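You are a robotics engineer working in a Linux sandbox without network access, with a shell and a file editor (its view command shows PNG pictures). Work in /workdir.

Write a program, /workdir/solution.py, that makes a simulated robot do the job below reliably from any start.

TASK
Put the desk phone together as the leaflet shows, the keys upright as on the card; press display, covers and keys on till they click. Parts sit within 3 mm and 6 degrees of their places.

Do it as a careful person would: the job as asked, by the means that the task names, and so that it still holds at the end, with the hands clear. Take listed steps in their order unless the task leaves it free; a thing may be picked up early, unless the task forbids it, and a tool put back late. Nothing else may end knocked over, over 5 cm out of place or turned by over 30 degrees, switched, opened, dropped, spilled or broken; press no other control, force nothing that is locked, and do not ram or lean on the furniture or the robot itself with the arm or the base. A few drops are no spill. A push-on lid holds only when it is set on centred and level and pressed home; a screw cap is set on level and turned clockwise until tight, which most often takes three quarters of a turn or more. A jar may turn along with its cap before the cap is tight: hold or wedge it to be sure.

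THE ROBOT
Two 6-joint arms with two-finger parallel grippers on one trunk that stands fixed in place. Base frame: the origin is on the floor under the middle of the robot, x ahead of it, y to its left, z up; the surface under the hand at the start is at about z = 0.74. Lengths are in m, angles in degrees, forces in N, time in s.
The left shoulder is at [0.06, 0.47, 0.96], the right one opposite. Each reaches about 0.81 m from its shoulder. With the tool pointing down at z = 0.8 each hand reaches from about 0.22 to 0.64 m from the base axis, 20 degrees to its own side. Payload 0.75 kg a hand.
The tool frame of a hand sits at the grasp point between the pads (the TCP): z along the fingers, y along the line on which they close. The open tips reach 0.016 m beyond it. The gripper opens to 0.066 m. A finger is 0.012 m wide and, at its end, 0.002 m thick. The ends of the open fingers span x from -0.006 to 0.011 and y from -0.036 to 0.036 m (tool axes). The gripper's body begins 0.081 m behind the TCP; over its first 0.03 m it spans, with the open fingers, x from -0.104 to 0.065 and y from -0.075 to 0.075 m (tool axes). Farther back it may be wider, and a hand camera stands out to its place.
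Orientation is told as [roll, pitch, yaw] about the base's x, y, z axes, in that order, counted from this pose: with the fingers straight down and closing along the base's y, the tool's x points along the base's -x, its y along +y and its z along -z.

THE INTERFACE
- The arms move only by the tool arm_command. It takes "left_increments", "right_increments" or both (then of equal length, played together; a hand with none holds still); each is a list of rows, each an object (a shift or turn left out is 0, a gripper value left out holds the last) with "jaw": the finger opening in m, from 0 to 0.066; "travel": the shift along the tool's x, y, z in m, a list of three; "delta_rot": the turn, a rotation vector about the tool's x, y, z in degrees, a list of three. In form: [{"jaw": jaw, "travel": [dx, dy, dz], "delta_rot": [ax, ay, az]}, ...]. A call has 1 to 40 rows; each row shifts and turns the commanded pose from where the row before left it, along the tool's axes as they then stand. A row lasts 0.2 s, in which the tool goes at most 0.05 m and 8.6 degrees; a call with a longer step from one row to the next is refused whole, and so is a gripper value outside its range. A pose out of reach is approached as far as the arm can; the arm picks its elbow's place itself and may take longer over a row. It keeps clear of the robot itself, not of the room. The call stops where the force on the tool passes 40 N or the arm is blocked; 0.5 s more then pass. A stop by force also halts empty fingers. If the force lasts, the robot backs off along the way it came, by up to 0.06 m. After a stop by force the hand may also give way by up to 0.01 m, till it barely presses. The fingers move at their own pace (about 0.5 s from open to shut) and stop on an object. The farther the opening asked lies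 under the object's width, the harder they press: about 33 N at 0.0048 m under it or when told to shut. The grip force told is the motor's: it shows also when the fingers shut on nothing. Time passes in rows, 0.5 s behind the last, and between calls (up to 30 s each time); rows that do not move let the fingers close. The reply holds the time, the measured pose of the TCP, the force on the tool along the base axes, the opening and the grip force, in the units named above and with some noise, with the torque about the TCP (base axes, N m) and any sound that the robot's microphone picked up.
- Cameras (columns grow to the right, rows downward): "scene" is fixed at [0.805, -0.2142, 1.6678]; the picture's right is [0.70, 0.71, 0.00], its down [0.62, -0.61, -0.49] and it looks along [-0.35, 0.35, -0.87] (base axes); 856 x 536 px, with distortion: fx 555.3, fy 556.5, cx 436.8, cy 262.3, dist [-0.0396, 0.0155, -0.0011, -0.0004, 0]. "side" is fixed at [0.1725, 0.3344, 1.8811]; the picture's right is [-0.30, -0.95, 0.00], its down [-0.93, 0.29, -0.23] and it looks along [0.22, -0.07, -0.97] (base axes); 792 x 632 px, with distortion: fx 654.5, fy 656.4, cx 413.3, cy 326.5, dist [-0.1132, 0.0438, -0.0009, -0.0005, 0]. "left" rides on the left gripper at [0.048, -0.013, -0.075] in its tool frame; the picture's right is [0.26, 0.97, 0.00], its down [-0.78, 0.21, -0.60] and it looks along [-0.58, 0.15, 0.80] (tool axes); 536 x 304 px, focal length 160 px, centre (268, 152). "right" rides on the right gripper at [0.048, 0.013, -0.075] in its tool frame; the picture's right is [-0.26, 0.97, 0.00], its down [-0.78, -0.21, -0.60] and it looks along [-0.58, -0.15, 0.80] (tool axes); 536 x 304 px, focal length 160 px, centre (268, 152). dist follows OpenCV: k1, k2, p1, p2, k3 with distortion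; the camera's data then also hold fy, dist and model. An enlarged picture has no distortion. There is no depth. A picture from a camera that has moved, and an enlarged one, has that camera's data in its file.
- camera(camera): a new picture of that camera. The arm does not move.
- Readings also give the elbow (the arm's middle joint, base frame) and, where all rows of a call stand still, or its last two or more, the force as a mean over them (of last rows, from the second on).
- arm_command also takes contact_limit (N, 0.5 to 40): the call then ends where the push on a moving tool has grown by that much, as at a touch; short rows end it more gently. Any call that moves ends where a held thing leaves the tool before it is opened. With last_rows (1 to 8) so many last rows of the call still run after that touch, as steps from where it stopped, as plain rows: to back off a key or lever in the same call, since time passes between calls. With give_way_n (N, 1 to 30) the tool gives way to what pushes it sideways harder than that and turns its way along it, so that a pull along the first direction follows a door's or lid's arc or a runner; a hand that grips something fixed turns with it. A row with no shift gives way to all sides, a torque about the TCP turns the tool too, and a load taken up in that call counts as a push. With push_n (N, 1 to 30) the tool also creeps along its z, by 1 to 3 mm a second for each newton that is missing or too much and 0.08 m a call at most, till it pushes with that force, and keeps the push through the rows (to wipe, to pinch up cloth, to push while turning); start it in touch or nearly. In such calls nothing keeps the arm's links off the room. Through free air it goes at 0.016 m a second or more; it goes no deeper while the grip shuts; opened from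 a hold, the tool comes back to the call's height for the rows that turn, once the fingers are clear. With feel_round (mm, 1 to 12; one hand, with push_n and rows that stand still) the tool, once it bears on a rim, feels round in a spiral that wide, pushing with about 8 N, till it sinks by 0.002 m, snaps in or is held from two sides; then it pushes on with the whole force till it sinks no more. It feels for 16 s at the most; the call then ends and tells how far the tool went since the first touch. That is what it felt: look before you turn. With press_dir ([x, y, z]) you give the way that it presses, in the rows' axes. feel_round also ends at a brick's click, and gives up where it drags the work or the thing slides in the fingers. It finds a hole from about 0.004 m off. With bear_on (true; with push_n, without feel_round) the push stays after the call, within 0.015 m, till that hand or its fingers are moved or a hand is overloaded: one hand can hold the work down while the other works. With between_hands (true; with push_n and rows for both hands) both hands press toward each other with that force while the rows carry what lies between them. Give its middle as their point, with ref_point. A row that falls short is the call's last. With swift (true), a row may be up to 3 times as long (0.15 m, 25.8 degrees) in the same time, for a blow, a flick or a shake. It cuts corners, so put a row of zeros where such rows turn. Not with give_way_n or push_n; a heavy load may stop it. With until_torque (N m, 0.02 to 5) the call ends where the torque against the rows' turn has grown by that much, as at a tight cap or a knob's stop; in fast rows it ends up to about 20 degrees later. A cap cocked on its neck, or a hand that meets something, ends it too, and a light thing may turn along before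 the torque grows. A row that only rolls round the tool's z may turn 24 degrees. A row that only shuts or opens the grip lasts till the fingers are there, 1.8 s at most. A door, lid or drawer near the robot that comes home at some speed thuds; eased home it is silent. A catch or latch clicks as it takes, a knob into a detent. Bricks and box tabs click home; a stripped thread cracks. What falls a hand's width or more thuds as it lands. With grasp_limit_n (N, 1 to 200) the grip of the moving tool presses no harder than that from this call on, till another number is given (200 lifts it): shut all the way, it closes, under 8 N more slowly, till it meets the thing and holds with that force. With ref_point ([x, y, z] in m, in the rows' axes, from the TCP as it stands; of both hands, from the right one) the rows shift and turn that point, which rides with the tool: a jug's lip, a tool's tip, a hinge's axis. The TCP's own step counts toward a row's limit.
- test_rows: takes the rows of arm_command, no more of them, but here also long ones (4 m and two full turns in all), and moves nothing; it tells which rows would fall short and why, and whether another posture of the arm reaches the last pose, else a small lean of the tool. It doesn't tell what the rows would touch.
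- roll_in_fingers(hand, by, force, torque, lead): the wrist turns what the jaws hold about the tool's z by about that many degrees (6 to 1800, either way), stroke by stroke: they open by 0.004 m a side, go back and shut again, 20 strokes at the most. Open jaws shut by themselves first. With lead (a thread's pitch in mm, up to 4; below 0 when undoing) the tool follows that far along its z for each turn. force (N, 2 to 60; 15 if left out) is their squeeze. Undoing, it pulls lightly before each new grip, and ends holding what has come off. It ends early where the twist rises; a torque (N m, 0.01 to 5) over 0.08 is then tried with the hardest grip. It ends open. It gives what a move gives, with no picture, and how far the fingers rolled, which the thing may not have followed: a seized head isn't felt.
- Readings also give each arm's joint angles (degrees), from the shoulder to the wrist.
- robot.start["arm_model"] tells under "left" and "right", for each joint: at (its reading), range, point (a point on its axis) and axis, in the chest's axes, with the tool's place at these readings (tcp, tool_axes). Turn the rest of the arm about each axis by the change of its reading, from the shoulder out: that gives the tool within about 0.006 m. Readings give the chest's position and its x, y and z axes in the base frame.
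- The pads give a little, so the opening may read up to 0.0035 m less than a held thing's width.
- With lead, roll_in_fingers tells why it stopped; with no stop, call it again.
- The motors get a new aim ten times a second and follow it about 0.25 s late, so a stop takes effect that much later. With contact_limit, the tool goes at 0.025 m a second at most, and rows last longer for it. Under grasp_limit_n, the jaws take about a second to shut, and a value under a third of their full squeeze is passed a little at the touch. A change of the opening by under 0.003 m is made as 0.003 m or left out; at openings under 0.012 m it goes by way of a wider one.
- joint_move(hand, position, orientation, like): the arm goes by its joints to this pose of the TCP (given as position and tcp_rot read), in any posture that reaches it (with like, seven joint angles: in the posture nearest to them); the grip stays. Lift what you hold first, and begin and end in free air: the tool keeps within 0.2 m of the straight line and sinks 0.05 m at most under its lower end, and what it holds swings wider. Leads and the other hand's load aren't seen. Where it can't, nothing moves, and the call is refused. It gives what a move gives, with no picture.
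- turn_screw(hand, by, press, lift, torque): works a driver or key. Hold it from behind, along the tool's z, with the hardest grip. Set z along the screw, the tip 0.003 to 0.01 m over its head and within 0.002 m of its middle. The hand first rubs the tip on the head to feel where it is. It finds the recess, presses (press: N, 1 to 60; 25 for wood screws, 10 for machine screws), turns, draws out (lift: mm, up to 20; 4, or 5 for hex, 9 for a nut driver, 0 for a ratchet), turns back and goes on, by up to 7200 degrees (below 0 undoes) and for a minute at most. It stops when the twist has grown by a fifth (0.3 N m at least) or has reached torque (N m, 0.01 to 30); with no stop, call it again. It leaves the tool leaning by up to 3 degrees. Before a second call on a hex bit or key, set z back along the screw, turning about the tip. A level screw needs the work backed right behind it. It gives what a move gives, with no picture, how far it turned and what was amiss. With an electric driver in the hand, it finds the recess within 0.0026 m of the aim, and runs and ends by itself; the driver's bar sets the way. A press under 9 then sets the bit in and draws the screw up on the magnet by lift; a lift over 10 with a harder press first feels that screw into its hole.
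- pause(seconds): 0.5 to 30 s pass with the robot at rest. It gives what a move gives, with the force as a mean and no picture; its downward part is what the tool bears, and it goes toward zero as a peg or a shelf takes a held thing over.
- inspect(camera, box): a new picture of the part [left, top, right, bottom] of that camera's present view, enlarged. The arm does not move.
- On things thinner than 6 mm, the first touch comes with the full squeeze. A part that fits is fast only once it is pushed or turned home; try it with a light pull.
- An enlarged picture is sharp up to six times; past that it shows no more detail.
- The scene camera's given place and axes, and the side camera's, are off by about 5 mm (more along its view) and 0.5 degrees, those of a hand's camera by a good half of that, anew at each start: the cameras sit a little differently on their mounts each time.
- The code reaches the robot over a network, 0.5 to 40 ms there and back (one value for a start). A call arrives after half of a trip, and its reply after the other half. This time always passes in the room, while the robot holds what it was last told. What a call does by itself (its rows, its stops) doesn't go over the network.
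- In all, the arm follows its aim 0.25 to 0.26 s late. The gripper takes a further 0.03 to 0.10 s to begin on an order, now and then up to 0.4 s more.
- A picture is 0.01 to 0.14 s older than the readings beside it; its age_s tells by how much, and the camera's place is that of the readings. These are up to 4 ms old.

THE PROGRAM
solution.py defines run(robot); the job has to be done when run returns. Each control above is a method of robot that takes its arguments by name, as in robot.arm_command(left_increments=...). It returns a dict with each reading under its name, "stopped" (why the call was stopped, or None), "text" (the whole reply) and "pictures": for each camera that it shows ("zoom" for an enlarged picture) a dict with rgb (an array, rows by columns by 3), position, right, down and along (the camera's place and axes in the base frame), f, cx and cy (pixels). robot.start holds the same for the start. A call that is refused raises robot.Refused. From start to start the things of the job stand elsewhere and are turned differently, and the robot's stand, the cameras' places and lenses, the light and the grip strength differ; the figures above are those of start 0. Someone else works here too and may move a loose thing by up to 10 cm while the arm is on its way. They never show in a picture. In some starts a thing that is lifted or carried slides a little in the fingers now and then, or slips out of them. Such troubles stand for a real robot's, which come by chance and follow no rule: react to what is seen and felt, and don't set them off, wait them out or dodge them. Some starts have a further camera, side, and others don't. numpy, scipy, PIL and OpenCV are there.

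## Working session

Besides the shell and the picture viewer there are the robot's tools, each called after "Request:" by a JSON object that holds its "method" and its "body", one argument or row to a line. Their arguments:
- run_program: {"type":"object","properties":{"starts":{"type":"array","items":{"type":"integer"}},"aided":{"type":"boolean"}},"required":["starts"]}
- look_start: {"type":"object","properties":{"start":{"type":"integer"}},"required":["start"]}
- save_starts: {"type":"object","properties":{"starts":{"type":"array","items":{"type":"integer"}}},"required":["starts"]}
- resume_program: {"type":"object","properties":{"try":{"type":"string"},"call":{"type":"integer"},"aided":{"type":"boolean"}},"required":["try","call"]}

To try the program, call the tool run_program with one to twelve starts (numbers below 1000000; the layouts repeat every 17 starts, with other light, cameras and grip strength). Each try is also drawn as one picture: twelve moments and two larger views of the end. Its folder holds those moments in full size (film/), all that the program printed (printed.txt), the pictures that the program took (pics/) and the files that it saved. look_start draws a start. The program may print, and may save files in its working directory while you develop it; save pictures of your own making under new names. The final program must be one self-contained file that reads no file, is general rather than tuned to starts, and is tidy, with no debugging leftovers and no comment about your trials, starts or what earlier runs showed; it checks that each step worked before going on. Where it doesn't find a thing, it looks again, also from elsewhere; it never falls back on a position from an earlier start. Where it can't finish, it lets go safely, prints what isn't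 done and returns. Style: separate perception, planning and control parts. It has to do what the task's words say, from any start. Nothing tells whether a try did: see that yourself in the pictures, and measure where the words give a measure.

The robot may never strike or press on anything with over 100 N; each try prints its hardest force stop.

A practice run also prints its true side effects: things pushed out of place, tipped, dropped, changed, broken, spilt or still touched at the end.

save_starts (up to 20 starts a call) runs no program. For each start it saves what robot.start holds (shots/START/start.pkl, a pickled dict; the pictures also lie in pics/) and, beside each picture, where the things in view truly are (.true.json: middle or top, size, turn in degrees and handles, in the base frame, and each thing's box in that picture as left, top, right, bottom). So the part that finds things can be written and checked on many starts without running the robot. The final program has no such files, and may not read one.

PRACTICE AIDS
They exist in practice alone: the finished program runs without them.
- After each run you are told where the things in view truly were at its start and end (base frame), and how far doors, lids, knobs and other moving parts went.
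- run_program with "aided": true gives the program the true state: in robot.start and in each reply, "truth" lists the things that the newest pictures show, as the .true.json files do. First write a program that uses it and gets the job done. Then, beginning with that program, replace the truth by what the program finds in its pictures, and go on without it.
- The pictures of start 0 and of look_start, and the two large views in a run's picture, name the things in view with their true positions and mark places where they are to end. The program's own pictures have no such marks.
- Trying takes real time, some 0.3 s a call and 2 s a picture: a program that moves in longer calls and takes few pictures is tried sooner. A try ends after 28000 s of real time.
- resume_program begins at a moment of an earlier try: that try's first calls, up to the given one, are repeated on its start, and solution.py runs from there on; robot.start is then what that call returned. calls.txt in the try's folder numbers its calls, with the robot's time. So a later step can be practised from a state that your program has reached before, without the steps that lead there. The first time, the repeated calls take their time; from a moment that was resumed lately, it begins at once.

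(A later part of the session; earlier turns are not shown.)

```bash
cd /workdir; sed -n 330,345p src/j_work.py; cat src/i_crew.py
```

```text
        crew.travel(raised(tool, 35), rest=1)
        seat = self.see_phone(arm.look(thing.corners, 40), thing, home, 3, [thing.body])
        tool = shifted(tool, carry(seat, spot) - planned)
        arm.grip(0)
        arm.move(raised(tool, 5), 10)
        arm.line_up(tool, Fingers.TIP, 20, 0.8, 3)
        left = arm.lower(raised(tool, -2), Fingers.TIP)
        note("  fingertips", side, "left %.1f" % left, off(arm.tool(), tool))  #D
        self.press(Fingers.TIP, clicked)
        arm.relax()
        arm.move(raised(arm.tool(), 35), 12)
        thing.frame = self.scene.base(thing).frame @ home


# ======================================================================================
# The job
# ======================================================================================

@dataclass
class Load:
    thing: Thing
    grasp: Grasp
    held: np.ndarray  # the thing's pose in the tool's frame

    def present_grasp(self):
        return replace(self.grasp, tool=inverse(self.held))


class Crew:
    """Both arms and what they know. One works at a time, while the other waits aside."""

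    PARKS = {"left": pose((255, 650, 1000), FINGERS_DOWN), "right": pose((255, -400, 1000), FINGERS_DOWN)}

    def __init__(self, robot):
        self.link, self.scene = Link(robot), Scene()
        self.arms = {side: Arm(self.link, side) for side in ("left", "right")}
        self.planner = Planner(self.scene, {side: arm.hand for side, arm in self.arms.items()})
        self.working, self.load = None, None

    @property
    def arm(self):
        return self.arms[self.working]

    def start(self):
        for side in ("right", "left"):
            self.arms[side].jump(self.PARKS[side])

    def use(self, side):
        if self.working not in (None, side):
            self.park()
        self.working = side
        return self.arm

    def park(self):
        if self.working:
            self.travel(self.PARKS[self.working])
        self.working = None

    def travel(self, goal, jaw=Arm.OPEN, rest=0):
        """Takes the working hand to a pose through the air, with its load if it has one."""
        arm, load = self.arm, self.load
        if arm.astray:
            arm.move(raised(arm.tool(), 40), 12)
            arm.jump(raised(arm.tool(), 10))
        opening = arm.gap() if load else max(arm.gap(), jaw)
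        path = self.planner.route(arm.side, arm.tool(), goal, opening, load)
        arrived = arm.follow(path, None if load else jaw, rest)
        self.check_grip()
        if not arrived:
            raise Trouble("the arm was stopped on its way")

    def load_pose(self):
        return self.arm.tool() @ self.load.held

    def check_grip(self):
        if self.load and self.arm.gap() < self.load.grasp.width - 4.2:
            thing = self.load.thing
            thing.fall(self.load_pose())
            self.load = None
            raise Trouble(f"the {thing.name} has slipped out")

    def past_load(self, view):
        return view.behind(self.load.thing.kind.shape, view.tool @ self.load.held) if self.load else view

    def look_at(self, target, distance, points=None, margin=0.0, swerve=0.0, bearing=None):
        """Brings the nearer hand over a place and takes a picture; a loaded hand looks itself."""
        sides = [self.working] if self.load else sorted(
            self.arms, key=lambda side: norm(self.arms[side].hand.kinematics.shoulder - target) - 120 * (side == self.working))
        side, tool = (self.planner.viewpoint(target, distance, sides, swerve) if bearing is None else
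                      self.planner.side_view(target, distance, bearing, sides))
        if side is None:
            return None
        self.use(side)
        self.travel(tool, rest=1)
        return self.past_load(self.arm.look(points, margin))


class Surveyor:
    """Calibrates the hands and finds the parts."""

    SWEEPS = {"left": (680, 430, 180), "right": (-70, -320)}
    # Places of the camera, and the ways that its side of the hand faces.
    EYES_OVER_BOARD = (((-40, 0, 230), (-1, 0, 0)), ((0, 30, 160), (-0.3, 1, 0)), ((0, -30, 160), (-0.3, -1, 0)))
    EYES = {"left": (((460, 330, 1020), (-1, 0, 0)), ((300, 280, 960), (-0.5, 0, 1)), ((400, 650, 1020), (-1, 0.5, 0))),
            "right": (((330, -60, 1080), (0, 0, 1)), ((420, 30, 1020), (0, 0, 1)), ((520, -150, 1060), (0, 0, 1)),
                      ((300, -250, 1100), (0.5, 0, 1)), ((330, 60, 950), (-0.5, 0, 1)))}
    ENOUGH = 0.58  # support from which on a fit is believed

    def __init__(self, crew):
        self.crew, self.scene = crew, crew.scene

    def view_from(self, side, eye, target, back, points=None, margin=0.0):
        hand = self.crew.arms[side].hand
        tool = hand.aimed(np.array(eye, float), target, np.array(back, float))
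        if hand.room(tool) < 4 * DEG or self.scene.hand_clearance(tool, Arm.OPEN, ()) < -12:
            return None
        self.crew.use(side)
        self.crew.travel(tool, rest=1)
        return self.crew.arm.look(points, margin)

    # ---- calibration ----

    def calibrate(self):
        for arm in self.crew.arms.values():
            fingers = Fingers(arm.gap()).points
            tips = carry(arm.tool(), fingers[fingers[:, 2] > -7])
            any(arm.hand.find_mount([arm.picture(), arm.picture(tips, 6)], arm.gap()) for _ in range(3))
        for _ in range(3):
            for arm in self.crew.arms.values():
                arm.hand.errors = np.zeros(9)
            board = self.find_board()
            if board is not None and self.calibrate_on(board):
                return
        raise Trouble("the hands could not be calibrated on the board")

    def find_board(self):
        for x, y in ((380, 420), (380, 180), (380, 650), (540, 420), (540, 180), (360, 0)):
            view = self.view_from("left", (min(x - 40, 450), max(y, 130), 1060), (x, y, TABLE), (-1, 0.27, 0))
            for guess in TableMap([view]).candidates(BOARD, KINDS["board"].tint)[:2] if view else ():
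                fits = [(locate([view], [(BOARD, start)], view.tool[:3, 3], spread(7, 3.5)), start)
                        for start in (guess @ pose(turn=rot_z(turn * np.pi / 2)) for turn in range(4))]
                fit, start = max(fits, key=lambda pair: pair[0].support)
                note("board", x, y, [round(f.support, 2) for f, _ in fits])  #D
                if fit.support > 0.45:
                    return levelled(fit.motion @ start)
        return None

    def calibrate_on(self, board):
        """Views the board from many sides. The last view tells whether it has lain still."""
        over = [(board[:3, 3] + offset, back) for offset, back in self.EYES_OVER_BOARD]
        stations = [("left", *eye) for eye in (*over, *self.EYES["left"])]
        stations += [("right", *eye) for eye in self.EYES["right"]] + stations[:1]
        sightings = []
        for number, (side, eye, back) in enumerate(stations):
            hand = self.crew.arms[side].hand
            first = all(sighting.hand is not hand for sighting in sightings)
            view = self.view_from(side, eye, board[:3, 3], back, carry(board, BOARD.corners), 60 if first else 25)
            if view is None:
                continue
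            prior = spread(7, 3.5) if first else spread(5, 1.5)
            found = locate([view], [(BOARD, board)], view.tool[:3, 3], prior).motion @ board
            fit = refine([view], [(BOARD, found)], found[:3, 3], spread(10, 3), reaches=(4, 3, 3))
            found = fit.motion @ found
            note("cal", side, round(fit.support, 2), off(found, board), quiet=True)  #D
            if number == len(stations) - 1 and (fit.support < self.ENOUGH or gap_between(found, board)[0] > 3):
                return False
            if fit.support >= self.ENOUGH:
                sightings.append(Sighting.of(hand, view, found, fit.information))
                board = calibrate(sightings, board)
        note("errors", [(a.hand.errors[:6] / DEG, a.hand.errors[6:]) for a in self.crew.arms.values()], len(sightings))  #D
        return all(sum(s.hand is arm.hand for s in sightings) >= 3 for arm in self.crew.arms.values())

    # ---- finding parts ----

    def find(self, things):
        """Looks for those of the things that are lost: round where they were, then everywhere."""
        for attempt in range(5):
            lost = [thing for thing in things if thing.lost]
            if not lost:
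                return
            note("FIND", attempt, [thing.name for thing in lost] if len(lost) < 20 else "all")  #D
            if self.crew.load or (attempt % 2 == 0 and all(thing.frame is not None for thing in lost)):
                table_map = TableMap([view for thing in lost for view in self.around(thing.frame, attempt) if view])
            else:
                table_map = self.sweep(attempt)
            guesses = self.guesses(table_map, lost, attempt)
            if self.scene.map is None:
                self.scene.use_map(table_map)
            for kind, guess in sorted(guesses, key=lambda pair: pair[1][1, 3]):
                if any(thing.lost and thing.kind.name == kind.name for thing in lost):
                    self.examine(kind, guess, (0, 0.6, -0.6)[attempt % 3])

    def around(self, frame, attempt):
        for turn in (0, 120, 240):
            aside = rot_z((turn + 40 * attempt) * DEG)[:, 0] * (60 + 15 * attempt)
            yield self.crew.look_at(levelled(frame)[:3, 3] + aside, 290)

    def sweep(self, attempt):
        views, aside = [], (0, 0, 60, -60, 100)[attempt]
        for side in sorted(self.SWEEPS, key=lambda side: side != self.crew.working):
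            for row, y in enumerate(self.SWEEPS[side]):
                for x in (260, 390, 520, 650)[::-1 if row % 2 else 1]:
                    eye = (np.clip(x - 40, 260, 418 + 0.1 * x), aside + (y if x < 500 or y != -70 else -170), 1040)
                    back = (-1, 0.27 if side == "left" else -0.27, 0)
                    views.append(self.view_from(side, eye, (x, y + aside, TABLE), back))
        return TableMap([view for view in views if view])

    def guesses(self, table_map, lost, spare):
        """Where on a map the lost things may lie, the largest first; with some spare guesses."""
        for body in self.scene.bodies(self.crew.load and self.crew.load.thing):
            table_map.claim(*body)
        guesses = []
        for kind in KINDS.values():
            count = sum(thing.kind.name == kind.name for thing in lost)
            for rank, guess in enumerate(table_map.candidates(kind.shape, kind.tint)[:count + spare] if count else ()):
                guesses.append((kind, guess))
                if rank < count:
                    table_map.claim(kind.shape, guess)
        return guesses

    def examine(self, kind, guess, swerve):
        """Takes a close look at a guess, and enters the thing in the scene if it is there."""
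        shape, size = kind.shape, kind.size
        view = self.crew.look_at(carry(guess, shape.middle), 150 + 0.8 * size, carry(guess, shape.corners), 14, swerve)
        if view is None:
            return
        parts = self.scene.phone_parts() if kind.name == "tub" else [(shape, np.eye(4))]
        turns = (0, 45, 90, 135) if size < 20 else (0, 90, 180, 270) if size > 130 else (0, 180)[:3 - min(kind.turns, 2)]
        prior = spread((5, 5, 1.5), (0.4, 0.4, 15 if size < 20 else 3))
        starts = [guess @ pose(turn=rot_z(turn * DEG)) for turn in turns]
        fits = [(locate([view], [(part, start @ place) for part, place in parts], carry(start, shape.middle), prior), start)
                for start in starts]
        fit, start = max(fits, key=lambda pair: pair[0].support)
        name, frame = kind.name, fit.motion @ start
        shown("examine " + kind.name, view, [(shape, frame)], [round(f.support, 2) for f, _ in fits], frame, kind)  #D
        if fit.support >= self.ENOUGH and kind.name == "key":
            name, frame = read_key(view, frame)
        if fit.support >= self.ENOUGH and name and (name == "tub" or not self.scene.things[name].fitted):
            self.scene.enter(self.scene.things[name], levelled(frame))

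    # ---- finding a part that has fallen ----

    def recover(self, thing):
        """Looks for a part that may lie any way up, on the table or on other things."""
        for place, radius in self.likely_places(thing):
            self.rummage(thing, np.r_[place[:2], TABLE + 15], radius)
            if not thing.lost:
                return

    def likely_places(self, thing):
        """Circles to search: where it fell, patches nearby, all over the phone, patches anywhere."""
        def patches(table_map):
            return [(guess[:3, 3], 25) for _, guess in self.guesses(table_map, [thing], 2)]

        yield carry(thing.frame, thing.kind.shape.middle), 45
        yield from patches(TableMap([view for view in self.around(thing.frame, 0) if view]))
        quarters = carry(self.scene.tub.frame, TUB.corners[::2] * 0.55)
        yield from ((place, 75) for place in sorted(quarters, key=lambda place: norm(place - thing.frame[:3, 3])))
        yield from patches(self.sweep(0))

    def from_all_sides(self, place, radius):
        points = place + radius * QUARTER_TURNS[:, 0] * (1, 1, min(20 / radius, 1))
        views = [self.crew.look_at(place, 150 + 0.7 * radius, points, 3, bearing=(45 + 90 * i) * DEG) for i in range(4)]
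        return [view for view in views if view]

    def possible_lies(self, thing, place, radius, count=500000):
        """Very many poses of its middle in which a fallen part could lie within a circle."""
        shape, random = thing.kind.shape, np.random.default_rng(0)
        wild = random.random((count, 1)) < 0.5
        yaws = yaw_of(thing.frame) + random.normal(0, np.where(wild | thing.kind.tumbles, 360, 10)) * DEG
        tilts = random.normal(0, 30 * wild if thing.kind.tumbles else 8, (count, 3)) * DEG * (1, 1, 0)
        turns = (Rotation.from_rotvec(yaws * UP) * Rotation.from_rotvec(tilts)).as_matrix()
        if thing.kind.tumbles:
            turns = turns @ random.choice(QUARTER_TURNS, count)
        middles = random.uniform((*place[:2] - radius, TABLE), (*place[:2] + radius, TABLE + 62), (count, 3))
        depth = np.abs(turns[:, 2]) @ (shape.high - shape.middle)
        room = self.scene.clearance(middles, self.scene.bodies(thing), 60)
        possible = ((middles[:, 2] - depth > TABLE - 4) & (room > -shape.distance(shape.middle) - 1.5)
                    & (room < depth + 0.2 * thing.kind.size))
        return poses(middles[possible], turns[possible])

    def rummage(self, thing, place, radius):
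        """Searches a circle for a fallen part, and takes a closer look at the likeliest find."""
        kind, others = thing.kind, self.scene.bodies(thing)
        shape, views = KINDS[kind.name].shape, self.from_all_sides(place, radius + kind.size)
        lies = self.possible_lies(thing, place, radius)
        if not views or not len(lies):
            return
        frames = sift(views, shape, lies) @ pose(-shape.middle)
        middles = frames[:, :3] @ np.r_[shape.middle, 1]
        free = self.scene.clearance(middles, others) > -shape.distance(shape.middle) - 4
        best = max((Verdict(views, shape, frame, others, 2) for frame in frames[free]),
                   key=lambda verdict: verdict.evidence, default=None)
        rummaged("wide", thing, views, best, others, place, radius, len(lies))  #D
        if best is None or best.support < self.ENOUGH - 0.12:
            return
        views = self.from_all_sides(carry(best.frame, shape.middle), kind.size + 10)
        frame, half = Verdict(views, shape, best.frame, others, 3, locate).frame, shape.high - shape.middle
        alike = [turn for turn in QUARTER_TURNS if (np.abs(turn) @ half < 1.3 * half).all() and (kind.tumbles or turn[2, 2] > 0)]
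        verdicts = [Verdict(views, shape, frame @ shape.turned(turn), others, 2) for turn in alike]
        name, best = self.read_fallen_key(views, verdicts) if kind.name == "key" else (None, None)
        best = best or max(verdicts, key=lambda verdict: verdict.evidence)
        rummaged("close " + str(name), thing, views, best, others, place, radius, sorted(round(v.support, 2) for v in verdicts)[::-1][:9])  #D
        found = self.scene.things.get(name, thing)
        if best.support >= self.ENOUGH and not found.fitted:
            self.scene.enter(found, shape.settled(best.frame))

    @staticmethod
    def read_fallen_key(views, verdicts):
        """A key's name and the way that it lies. If no print shows, that is where it was least seen."""
        def facing(view, frame):
            return unit(view.eye - frame[:3, 3]) @ frame[:3, 2]

        for verdict in sorted(verdicts, key=lambda verdict: -verdict.support):
            for view, frame in zip(views, verdict.frames):
                name, upright = read_key(view, frame) if facing(view, frame) > 0.35 else (None, None)
                if name and gap_between(upright, frame)[1] < 90 * DEG:
                    return name, verdict
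        return None, max(verdicts, key=lambda verdict: verdict.support - 0.12 * max(facing(view, verdict.frame) for view in views))
```

```bash
cd /workdir; cat src/h_plan.py
```

```text
# ======================================================================================
# Planning
# ======================================================================================

@dataclass(eq=False)
class Thing:
    name: str
    kind: Kind
    frame: np.ndarray = None  # where it was last seen
    lost: bool = True
    fell: bool = False  # it may lie any way up, and on top of other things
    fitted: bool = False  # it is the tub, or sits in it

    @property
    def body(self):
        return self.kind.shape, self.frame

    @property
    def corners(self):
        return carry(self.frame, self.kind.shape.corners)

    def fall(self, frame):
        self.frame, self.lost, self.fell, self.fitted = frame, True, True, False


@functools.cache
def gripper_points(opening):
    """Points on the fingers and the gripper's body, and the room that each should keep."""
    rows = [(x, side * (opening / 2 + y), 15.6 - up, 0.04 * up)
            for up in (0, 2, 4, 7, 10, 14, 19, 25, 32, 42, 54)
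            for x in np.linspace(-0.8 - 0.364 * up, 8.9 + 0.194 * up, 3)
            for y in (0.1 * up, 1.5 + 0.458 * up) for side in (1, -1)]
    rows += [(x, side * (opening / 2 + y), -51, 3) for x in (-26, 29) for y in (6, 28) for side in (1, -1)]
    rows += [(x, y, -81, 4) for x in (-104, -60, 0, 65) for y in np.linspace(-75, 75, 9)]
    rows += [(x, y, -72, 3) for x in (40, 56) for y in (-24, 0, 24)]
    rows += [(x, y, -130, 4) for x in (-125, 60) for y in (-60, 0, 60)]
    table = np.array(rows)
    return table[:, :3], table[:, 3]


class Scene:
    """What is known of the table: the things on it, and the room that is free round them."""

    NEAR_LIMIT, SIDE_LIMITS = 180.0, (-520.0, 900.0)
    LEAFLET_SLOPE = 65 * DEG

    def __init__(self):
        self.things = {name: Thing(name, kind) for name, kind in PARTS.items()}
        self.tub, self.board = self.things["tub"], self.things["board"]
        self.tub.fitted = True
        self.map, self.far_edge = None, ([0.0], [600.0])

    def use_map(self, table_map):
        self.map = table_map
        self.far_edge = (table_map.places[0, :, 1], table_map.far_edge())

    def bodies(self, without=None):
        return [thing.body for thing in self.things.values()
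                if thing is not without and not (self.tub if thing.fitted else thing).lost]

    def phone(self):
        return [thing for thing in self.things.values() if thing.fitted]

    def phone_parts(self):
        """The shapes of the tub and of all that sits in it, with their poses in the tub."""
        return [(thing.kind.shape, np.eye(4) if thing is self.tub else inverse(self.tub.frame) @ thing.frame)
                for thing in self.phone()]

    def enter(self, thing, frame):
        """Notes where a thing has been seen. What sits on it goes along."""
        for rider in self.phone():
            if rider is not thing and thing in (self.tub, self.carrier(rider)):
                rider.frame = frame @ inverse(thing.frame) @ rider.frame
        thing.frame, thing.lost, thing.fell = frame, False, False

    def base(self, thing):
        """What a part sits on."""
        return self.board if thing.kind.name in ("key", "display") else self.tub

    def carrier(self, thing):
        """What a fitted part is one body with: the board has some play in the tub."""
        return thing if thing is self.board else self.base(thing)

    def seats(self, thing):
        """The poses in which a part is home."""
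        base = self.base(thing)
        return same_ways(thing.kind, base.frame @ pose(np.subtract(thing.kind.seat, base.kind.seat)))

    def clearance(self, points, bodies, enough=15.0):
        """How far each point is from the bodies, the table, the leaflet and the robot's stand."""
        x, y, z = points.T
        ramp = (np.interp(y, *self.far_edge) - x) * np.sin(self.LEAFLET_SLOPE) + (z - TABLE) * np.cos(self.LEAFLET_SLOPE)
        distance = np.minimum.reduce([z - TABLE, ramp, x - self.NEAR_LIMIT, y - self.SIDE_LIMITS[0],
                                      self.SIDE_LIMITS[1] - y, np.full(len(x), enough)])
        for shape, frame in bodies:
            local = carry(inverse(frame), points)
            near = ((local > shape.low - enough) & (local < shape.high + enough)).all(1)
            if near.any():
                distance[near] = np.minimum(distance[near], shape.distance(local[near]))
        return distance

    def hand_clearance(self, tool, opening, bodies):
        points, margins = gripper_points(round(opening))
        return (self.clearance(carry(tool, points), bodies) - margins).min()

    def free_room(self, thing):
        """For each cell of the map, how far it is from anything but that thing."""
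        taken = self.map.blocked()
        for other in self.things.values():
            if other is not thing and (other is self.tub or not other.fitted):
                taken |= self.map.under(*other.body, 0)
        return cv2.distanceTransform((~taken).astype(np.uint8), cv2.DIST_L2, 5) * self.map.CELL


def same_ways(kind, frame):
    return [frame @ pose(turn=rot_z(2 * np.pi * i / kind.turns)) for i in range(kind.turns)]


@dataclass(eq=False)
class Grasp:
    tool: np.ndarray  # the tool's pose in the part's frame
    width: float
    span: float  # the least opening that goes round the part
    cost: float = 0.0

    @property
    def askew(self):
        return self.span > self.width


@functools.cache
def grasps_for(shape, grips, askew):
    """The ways to hold a part, the fingers leaning within the gripped faces; best first.

    Fingers that stand askew to the faces, or short of their middle, reach farther, but only
    serve to fetch the part.
    """
    leans = (-55, -50, -43, -36, -28) if askew else (0, -10, 10, -20, 20, -28, 28, -36, 36, -43, -50)
    skews = (-40, -28, -15, 0, 15, 28, 40) if askew else (0,)
    grasps = []
    for grip, flip, lean, skew in itertools.product(grips, (0, 180), leans, skews):
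        heading = rot_z((grip.facing + flip + skew) * DEG)
        turn = heading @ FINGERS_DOWN @ rot_y(lean * DEG)
        for short in {0, askew * grip.slack * max(1 - abs(skew) / 50, 0)}:
            tool = pose(grip.place - short * heading[:, 0] + turn @ (grip.overlap * UP - Fingers.TIP), turn)
            cost = grip.cost + (lean / 18) ** 2 + abs(skew) / 2 + 1.5 * short
            for span in np.arange(grip.width + 1, Arm.OPEN - 6, 1.5) if askew else (grip.width,):
                points, margins = gripper_points(round(span + 4))
                if (shape.distance(carry(tool, points)) - margins).min() > 0.5:
                    grasps.append(Grasp(tool, grip.width, span, cost))
                    break
    return sorted(grasps, key=lambda grasp: grasp.cost)


@functools.cache
def grasps_all_round(shape):
    """The ways to hold a small part however it lies: by any two faces, and from any side."""
    grasps = []
    for solid, quarter, lean, overlap in itertools.product(shape.solids, QUARTER_TURNS, range(-45, 45, 9), (2, -1.5)):
        turn, width = quarter @ rot_y(lean * DEG), np.abs(quarter[:, 1]) @ (solid.high - solid.low)
        tool = pose((solid.low + solid.high) / 2 + turn @ (overlap * UP - Fingers.TIP), turn)
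        points, margins = gripper_points(round(width + 4))
        if width < Arm.OPEN - 10 and (shape.distance(carry(tool, points)) - margins).min() > 0.5:
            grasps.append(Grasp(tool, width, width, 2 - overlap))
    return grasps


def turns_to_go(frame):
    """How many quarter turns a part is from standing upright."""
    return round(np.arccos(np.clip(frame[2, 2], -1, 1)) / (90 * DEG))


@functools.cache
def seat_grasps(name):
    """The grasps that have room at a part's seat, among the parts that are fitted before it."""
    kind = PARTS[name]
    earlier = [PARTS[other] for other in ("tub", *ORDER[:ORDER.index(name)])]

    def has_room(grasp):
        points, margins = gripper_points(round(grasp.span + 3))
        points = carry(grasp.tool, points) + kind.seat
        return all((other.shape.distance(points - other.seat) - margins).min() > -0.5 for other in earlier)

    return [grasp for grasp in grasps_for(kind.shape, kind.grips, False) if has_room(grasp)]


@dataclass
class Plan:
    """A hand takes a part that lies at `start` by a grasp, and leaves it at `end`."""
    cost: float
    side: str = None
    grasp: Grasp = None
    start: np.ndarray = None
    end: np.ndarray = None
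    home: bool = False


class Planner:
    """Chooses grasps, places to set things down, places to look from and ways through the air."""

    RELAY_COST, TURN_COST = 4.0, 30.0

    def __init__(self, scene, hands):
        self.scene, self.hands = scene, hands

    def reach_cost(self, side, tool, seated):
        """How near the arm's limits a pose is. At a seat it needs some room to press."""
        room = self.hands[side].room(tool) / DEG - (3.2 if seated else 0)
        return np.where(room > 0.3, 40 / (np.abs(room) + 2.5), np.inf)

    def pose_cost(self, side, thing, grasp, frame, seated):
        """How awkward it is to hold a part at a pose, and to open the fingers there."""
        tool = frame @ grasp.tool
        cost = self.reach_cost(side, tool, seated)
        if cost == np.inf:
            return np.inf
        opening = min(grasp.span + (3 if seated else 6), Arm.OPEN)
        clear = self.scene.hand_clearance(tool, opening, self.scene.bodies(thing))
        return cost + 6 / (clear + 1.5) + (tool[2, 1] / 0.2) ** 2 if clear > -0.5 else np.inf

    def can_seat(self, side, thing, grasp, seat):
        """Whether a part that may have slid in the fingers can still be brought to its seat."""
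        tool = seat @ grasp.tool
        clear = self.scene.hand_clearance(tool, grasp.span, self.scene.bodies(thing))
        return self.hands[side].room(tool) > 0.5 * DEG and clear > -1.3

    def best_way(self, side, thing, grasp, frames, seated=False):
        return min(((self.pose_cost(side, thing, grasp, frame, seated), frame) for frame in frames),
                   key=lambda pair: pair[0], default=(np.inf, None))

    def options(self, thing, frames, grasps=None, seated=False):
        """A plan for each hand and grasp that can hold a part at one of the poses; best first."""
        found = []
        for side, grasp in itertools.product(self.hands, grasps or grasps_for(thing.kind.shape, thing.kind.grips, False)):
            cost, frame = self.best_way(side, thing, grasp, frames, seated)
            if cost < np.inf:
                found.append(Plan(cost + grasp.cost, side, grasp, frame, frame))
        return sorted(found, key=lambda plan: plan.cost)

    def direct(self, thing, frame, endings):
        """The best plan that takes a part from a pose straight to its seat."""
        best = Plan(np.inf)
        for ending in endings:
            if ending.cost + 1 < best.cost:
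                more, start = self.best_way(ending.side, thing, ending.grasp, same_ways(thing.kind, frame))
                if ending.cost + more < best.cost:
                    best = replace(ending, cost=ending.cost + more, start=start, home=True)
        return best

    def spots(self, thing, sides, count, face=np.eye(4)):
        """Poses in which a part could lie clear of all else, within easy reach of the given arms."""
        table_map, shape = self.scene.map, thing.kind.shape
        places, room = table_map.places[..., :2], self.scene.free_room(thing)
        reach = np.max([norm(places - self.hands[side].kinematics.shoulder[:2]) for side in sides], 0)
        worth = (np.minimum(room - shape.high[:2].min(), 40) - 0.3 * np.maximum(reach - 530, 0)
                 - 0.02 * norm(places - thing.frame[:2, 3]) - 0.4 * np.maximum(300 - places[..., 0], 0))
        worth[room < shape.high[:2].min() + 6] = -np.inf
        frames = []
        while count and worth.max() > -np.inf:
            spot, count = places[np.unravel_index(worth.argmax(), worth.shape)], count - 1
            worth[norm(places - spot) < 60] = -np.inf
            turned = [flat_pose(*spot, TABLE, yaw * 30 * DEG) @ face
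                      for yaw in range(12 if turns_to_go(face) else 12 // thing.kind.turns)]
            frames += [frame for frame in turned if room[table_map.under(shape, frame, 0)].min() > 6]
        return frames

    def plan(self, thing):
        """Takes a part to its seat, or else to a spot from which it can be taken there."""
        best = Plan(np.inf) if turns_to_go(thing.frame) else self.onward(thing)
        return self.righting(thing) if best.side is None and thing.kind.tumbles else best

    def onward(self, thing):
        """The same for a part that is upright."""
        endings = self.options(thing, self.scene.seats(thing), seated=True)
        best = self.direct(thing, thing.frame, endings)
        if not endings or best.cost < endings[0].cost + self.RELAY_COST + 6:
            return best
        ways = same_ways(thing.kind, thing.frame)
        starts = self.options(thing, ways)
        if not starts or starts[0].cost > 16:
            starts += self.options(thing, ways, grasps_for(thing.kind.shape, thing.kind.grips, True))
            starts.sort(key=lambda plan: plan.cost)
        for side in self.hands:
            mine = [start for start in starts if start.side == side][:4]
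            for end in self.spots(thing, {side, endings[0].side}, 7) if mine else ():
                onward = self.direct(thing, end, endings[:8]).cost + self.RELAY_COST
                for start in mine:
                    if onward + start.cost < best.cost:
                        more, way = self.best_way(side, thing, start.grasp, same_ways(thing.kind, end))
                        if onward + start.cost + more < best.cost:
                            best = replace(start, cost=onward + start.cost + more, end=way)
        return best

    def righting(self, thing):
        """Takes a part that has tumbled to a clear spot, and turns it as far toward upright as may be."""
        shape, best = thing.kind.shape, Plan(np.inf)
        grasps = grasps_all_round(shape)
        faces = {tuple(turn[2]): raised(shape.resting(shape.turned(turn)), -TABLE) for turn in QUARTER_TURNS}.values()
        standing = [(face, [grasp for grasp in grasps if self.scene.hand_clearance(
            shifted(face, (400, 0, TABLE)) @ grasp.tool, grasp.span + 6, ()) > 1]) for face in faces]
        starts = self.options(thing, same_ways(thing.kind, thing.frame), grasps)
        for face, fitting in sorted(standing, key=lambda pair: turns_to_go(pair[0])):
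            stage, mine = turns_to_go(face), [start for start in starts if start.grasp in fitting][:6]
            turning = [grasp for other, good in standing if turns_to_go(other) < stage for grasp in good if grasp in fitting]
            for end in self.spots(thing, [mine[0].side], 6, face) if mine and self.TURN_COST * stage < best.cost else ():
                cost, start = min(((start.cost + self.pose_cost(start.side, thing, start.grasp, end, False), start)
                                   for start in mine), key=lambda pair: pair[0])
                cost += self.TURN_COST * stage
                if stage and cost < best.cost:
                    cost += min((plan.cost for plan in self.options(thing, [end], turning)), default=np.inf)
                if cost < best.cost:
                    best = replace(start, cost=cost, end=end)
        return best

    def seat_costs(self, tub):
        """How awkward to reach the seats that are still empty would be, with the tub at a pose."""
        costs = []
        for thing in self.scene.things.values():
            if not thing.fitted:
                grasps = seat_grasps(thing.name)
                tools = tub @ pose(thing.kind.seat) @ np.array([grasp.tool for grasp in grasps])
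                reach = np.min([self.reach_cost(side, tools, True) for side in self.hands], 0)
                costs.append(min((reach + [grasp.cost for grasp in grasps]).min(), 40))
        return np.array(costs)

    def tub_shift(self):
        """A plan to slide the tub a little, if some of its seats are hard to reach where it stands."""
        tub, costs = self.scene.tub, self.seat_costs(self.scene.tub.frame)
        if costs.max() < 9:
            return None
        room, ends = self.scene.free_room(tub), []
        for x, y, yaw in itertools.product(range(-36, 37, 12), range(-36, 37, 12), (0, -10, 10, -20, 20)):
            way = [shifted(tub.frame, (share * x, share * y, 0)) @ pose(turn=rot_z(share * yaw * DEG)) for share in (1, 0.5)]
            if np.hypot(x, y) < 39 and all(room[self.scene.map.under(TUB, frame, 0)].min() > 3 for frame in way):
                after = self.seat_costs(way[0])
                ends.append((after.max() + after.mean() + np.hypot(x, y) / 40 + abs(yaw) / 24, way[0]))
        starts = self.options(tub, [tub.frame])
        for cost, end in sorted(ends, key=lambda pair: pair[0]):
            for start in starts if cost < costs.max() + costs.mean() - 1.5 else ():
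                if self.reach_cost(start.side, end @ start.grasp.tool, False) < 6:
                    return replace(start, end=end)
        return None

    def resting_place(self, side, thing, grasp):
        """A pose on the table at which a hand can leave the part that it holds, if there is one."""
        frames = [way for frame in self.spots(thing, [side], 6) for way in same_ways(thing.kind, frame)]
        cost, frame = self.best_way(side, thing, grasp, frames)
        return frame if cost < np.inf else None

    def opening(self, thing, grasp, frame, least):
        """The widest useful opening of the fingers round a part at a pose."""
        for play in (9, 7, 5, 4, 3, 2):
            opening = min(grasp.span + 2 * play, Arm.OPEN)
            bodies = [*self.scene.bodies(thing), (thing.kind.shape, frame)]
            if play > least and self.scene.hand_clearance(frame @ grasp.tool, opening, bodies) > 1 + play / 4:
                return opening
        return min(grasp.span + 2 * least, Arm.OPEN)

    def pressing(self, point, working):
        """An arm, and a pose of its tool with the fingertips on a point."""
        choices = []
        for side, lean, yaw in itertools.product(self.hands, (0, -15, -28, -40), (0, -25, 25)):
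            hand = self.hands[side]
            x, y, _ = point - hand.kinematics.shoulder
            turn = rot_z(np.arctan2(y, x) + yaw * DEG) @ FINGERS_DOWN @ rot_y(lean * DEG)
            tool = pose(point - turn @ Fingers.TIP + 5 * abs(np.sin(lean * DEG)) * UP, turn)
            awkward = 40 * DEG / max(hand.room(tool), 1e-3) + (lean / 18) ** 2 + abs(yaw) / 50 + 2 * (side != working)
            choices.append((awkward, side, tool))
        return min(choices, key=lambda choice: choice[0])[1:]

    def viewpoint(self, target, distance, sides, swerve=0.0):
        """An arm, and a pose of its tool, that show a target from as nearly above as may be."""
        for slant, side in itertools.product(np.array([10, 22, 34, 45, 55]) * DEG, sides):
            hand = self.hands[side]
            back = rot_z(swerve) @ unit((hand.kinematics.shoulder - target) * (1, 1, 0))
            for lean, facing in ((slant, back), (-slant, back), (slant, np.array([-1.0, 0, 0]))):
                tool = hand.aimed(target + distance * (np.sin(lean) * back + np.cos(lean) * UP), target, facing)
                if hand.room(tool) > 6 * DEG and self.scene.hand_clearance(tool, Arm.OPEN, self.scene.bodies()) > 9:
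                    return side, tool
        return None, None

    def side_view(self, target, distance, bearing, sides):
        """An arm, and a pose of its tool, that show a target aslant from a given side."""
        for slant, side, turn in itertools.product((40, 30, 18, 5), sides, (0, 50, -50, 100, -100, 180)):
            hand = self.hands[side]
            eye = target + distance * (rot_z(bearing) @ rot_y(slant * DEG))[:, 2]
            tool = hand.aimed(eye, target, rot_z(turn * DEG) @ unit((hand.kinematics.shoulder - target) * (1, 1, 0)))
            if hand.room(tool) > 6 * DEG and self.scene.hand_clearance(tool, Arm.OPEN, self.scene.bodies()) > 9:
                return side, tool
        return self.viewpoint(target, distance, sides, 0.6 * np.sin(bearing))

    def outlook(self, side, blank, thing, held, seat):
        """A pose over a seat from which the phone shows well past the carried part."""
        hand, shape = self.hands[side], thing.kind.shape
        phone = [part.body for part in self.scene.phone()]
        view, best = blank.behind(shape, blank.tool @ held), (-np.inf, raised(seat, 50) @ inverse(held))
        asides = [(0, 0, 0)] + [rot_z(turn * 45 * DEG)[:, 0] * far for turn in range(8) for far in (60, 120)]
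        for aside, height in itertools.product(asides, (50, 90)):
            tool = shifted(seat, aside + height * UP) @ inverse(held)
            load = carry(tool @ held, shape.corners)
            if hand.room(tool) < 2 * DEG or min(self.scene.hand_clearance(tool, 40, ()), self.scene.clearance(load, ()).min()) < 8:
                continue
            view.camera = tool @ hand.mount
            points, along, weight, *_ = visible_edges(view, phone)
            slopes = pixel_slopes(view, points, across_edges(view, points, along)[2], seat[:3, 3])
            doubt = np.linalg.inv((slopes.T * weight / 6) @ slopes + np.linalg.inv(spread(3, (0.4, 0.4, 2))))
            worth = -np.sqrt(doubt[0, 0] + doubt[1, 1] + 80**2 * doubt[5, 5]) - 0.002 * (norm(np.array(aside)) + height)
            best = max(best, (worth, tool), key=lambda pair: pair[0])
        return best[1]

    def route(self, side, start, goal, opening, load=None):
        """Joint angles along a clear way: straight up, across as low as is safe, straight down."""
        hand, bodies = self.hands[side], self.scene.bodies(load and load.thing)
        points, margins = gripper_points(round(opening))
        if load:
            more = carry(load.held, load.thing.kind.shape.points[::7])
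            points, margins = np.vstack([points, more]), np.r_[margins, np.zeros(len(more))]
        best = (-np.inf, None)
        for height, inward in ((55, 0), (75, 0), (55, 1), (110, 0), (90, 1), (160, 1)):
            a, b = (raised(tool, max(TABLE + height - carry(tool, points)[:, 2].min(), 0)) for tool in (start, goal))
            stops = [hand.joints(a), hand.joints(b)]
            if inward:
                via = hand.joints(pose(hand.kinematics.shoulder + (400, 0, max(a[2, 3], b[2, 3]) - 960), FINGERS_DOWN))
                via[[0, 5]] = np.mean(stops, 0)[[0, 5]]
                stops.insert(1, via)
            across = [q for ends in zip(stops, stops[1:]) for q in hand.swing(*ends)]
            least = [(self.scene.clearance(carry(hand.tool(q), points), bodies) - margins).min()
                     for q in (stops[0], *across)]
            spare = min(least) - min(least[0], least[-1], 10) + 2
            path = [*(hand.line(start, a, 30) if a[2, 3] > start[2, 3] + 1 else ()), *across,
                    *(hand.line(b, goal, 25) if b[2, 3] > goal[2, 3] + 1 else ())]
            best = max(best, (spare, path), key=lambda pair: pair[0])
            if spare > 0:
                break
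        return best[1]
```

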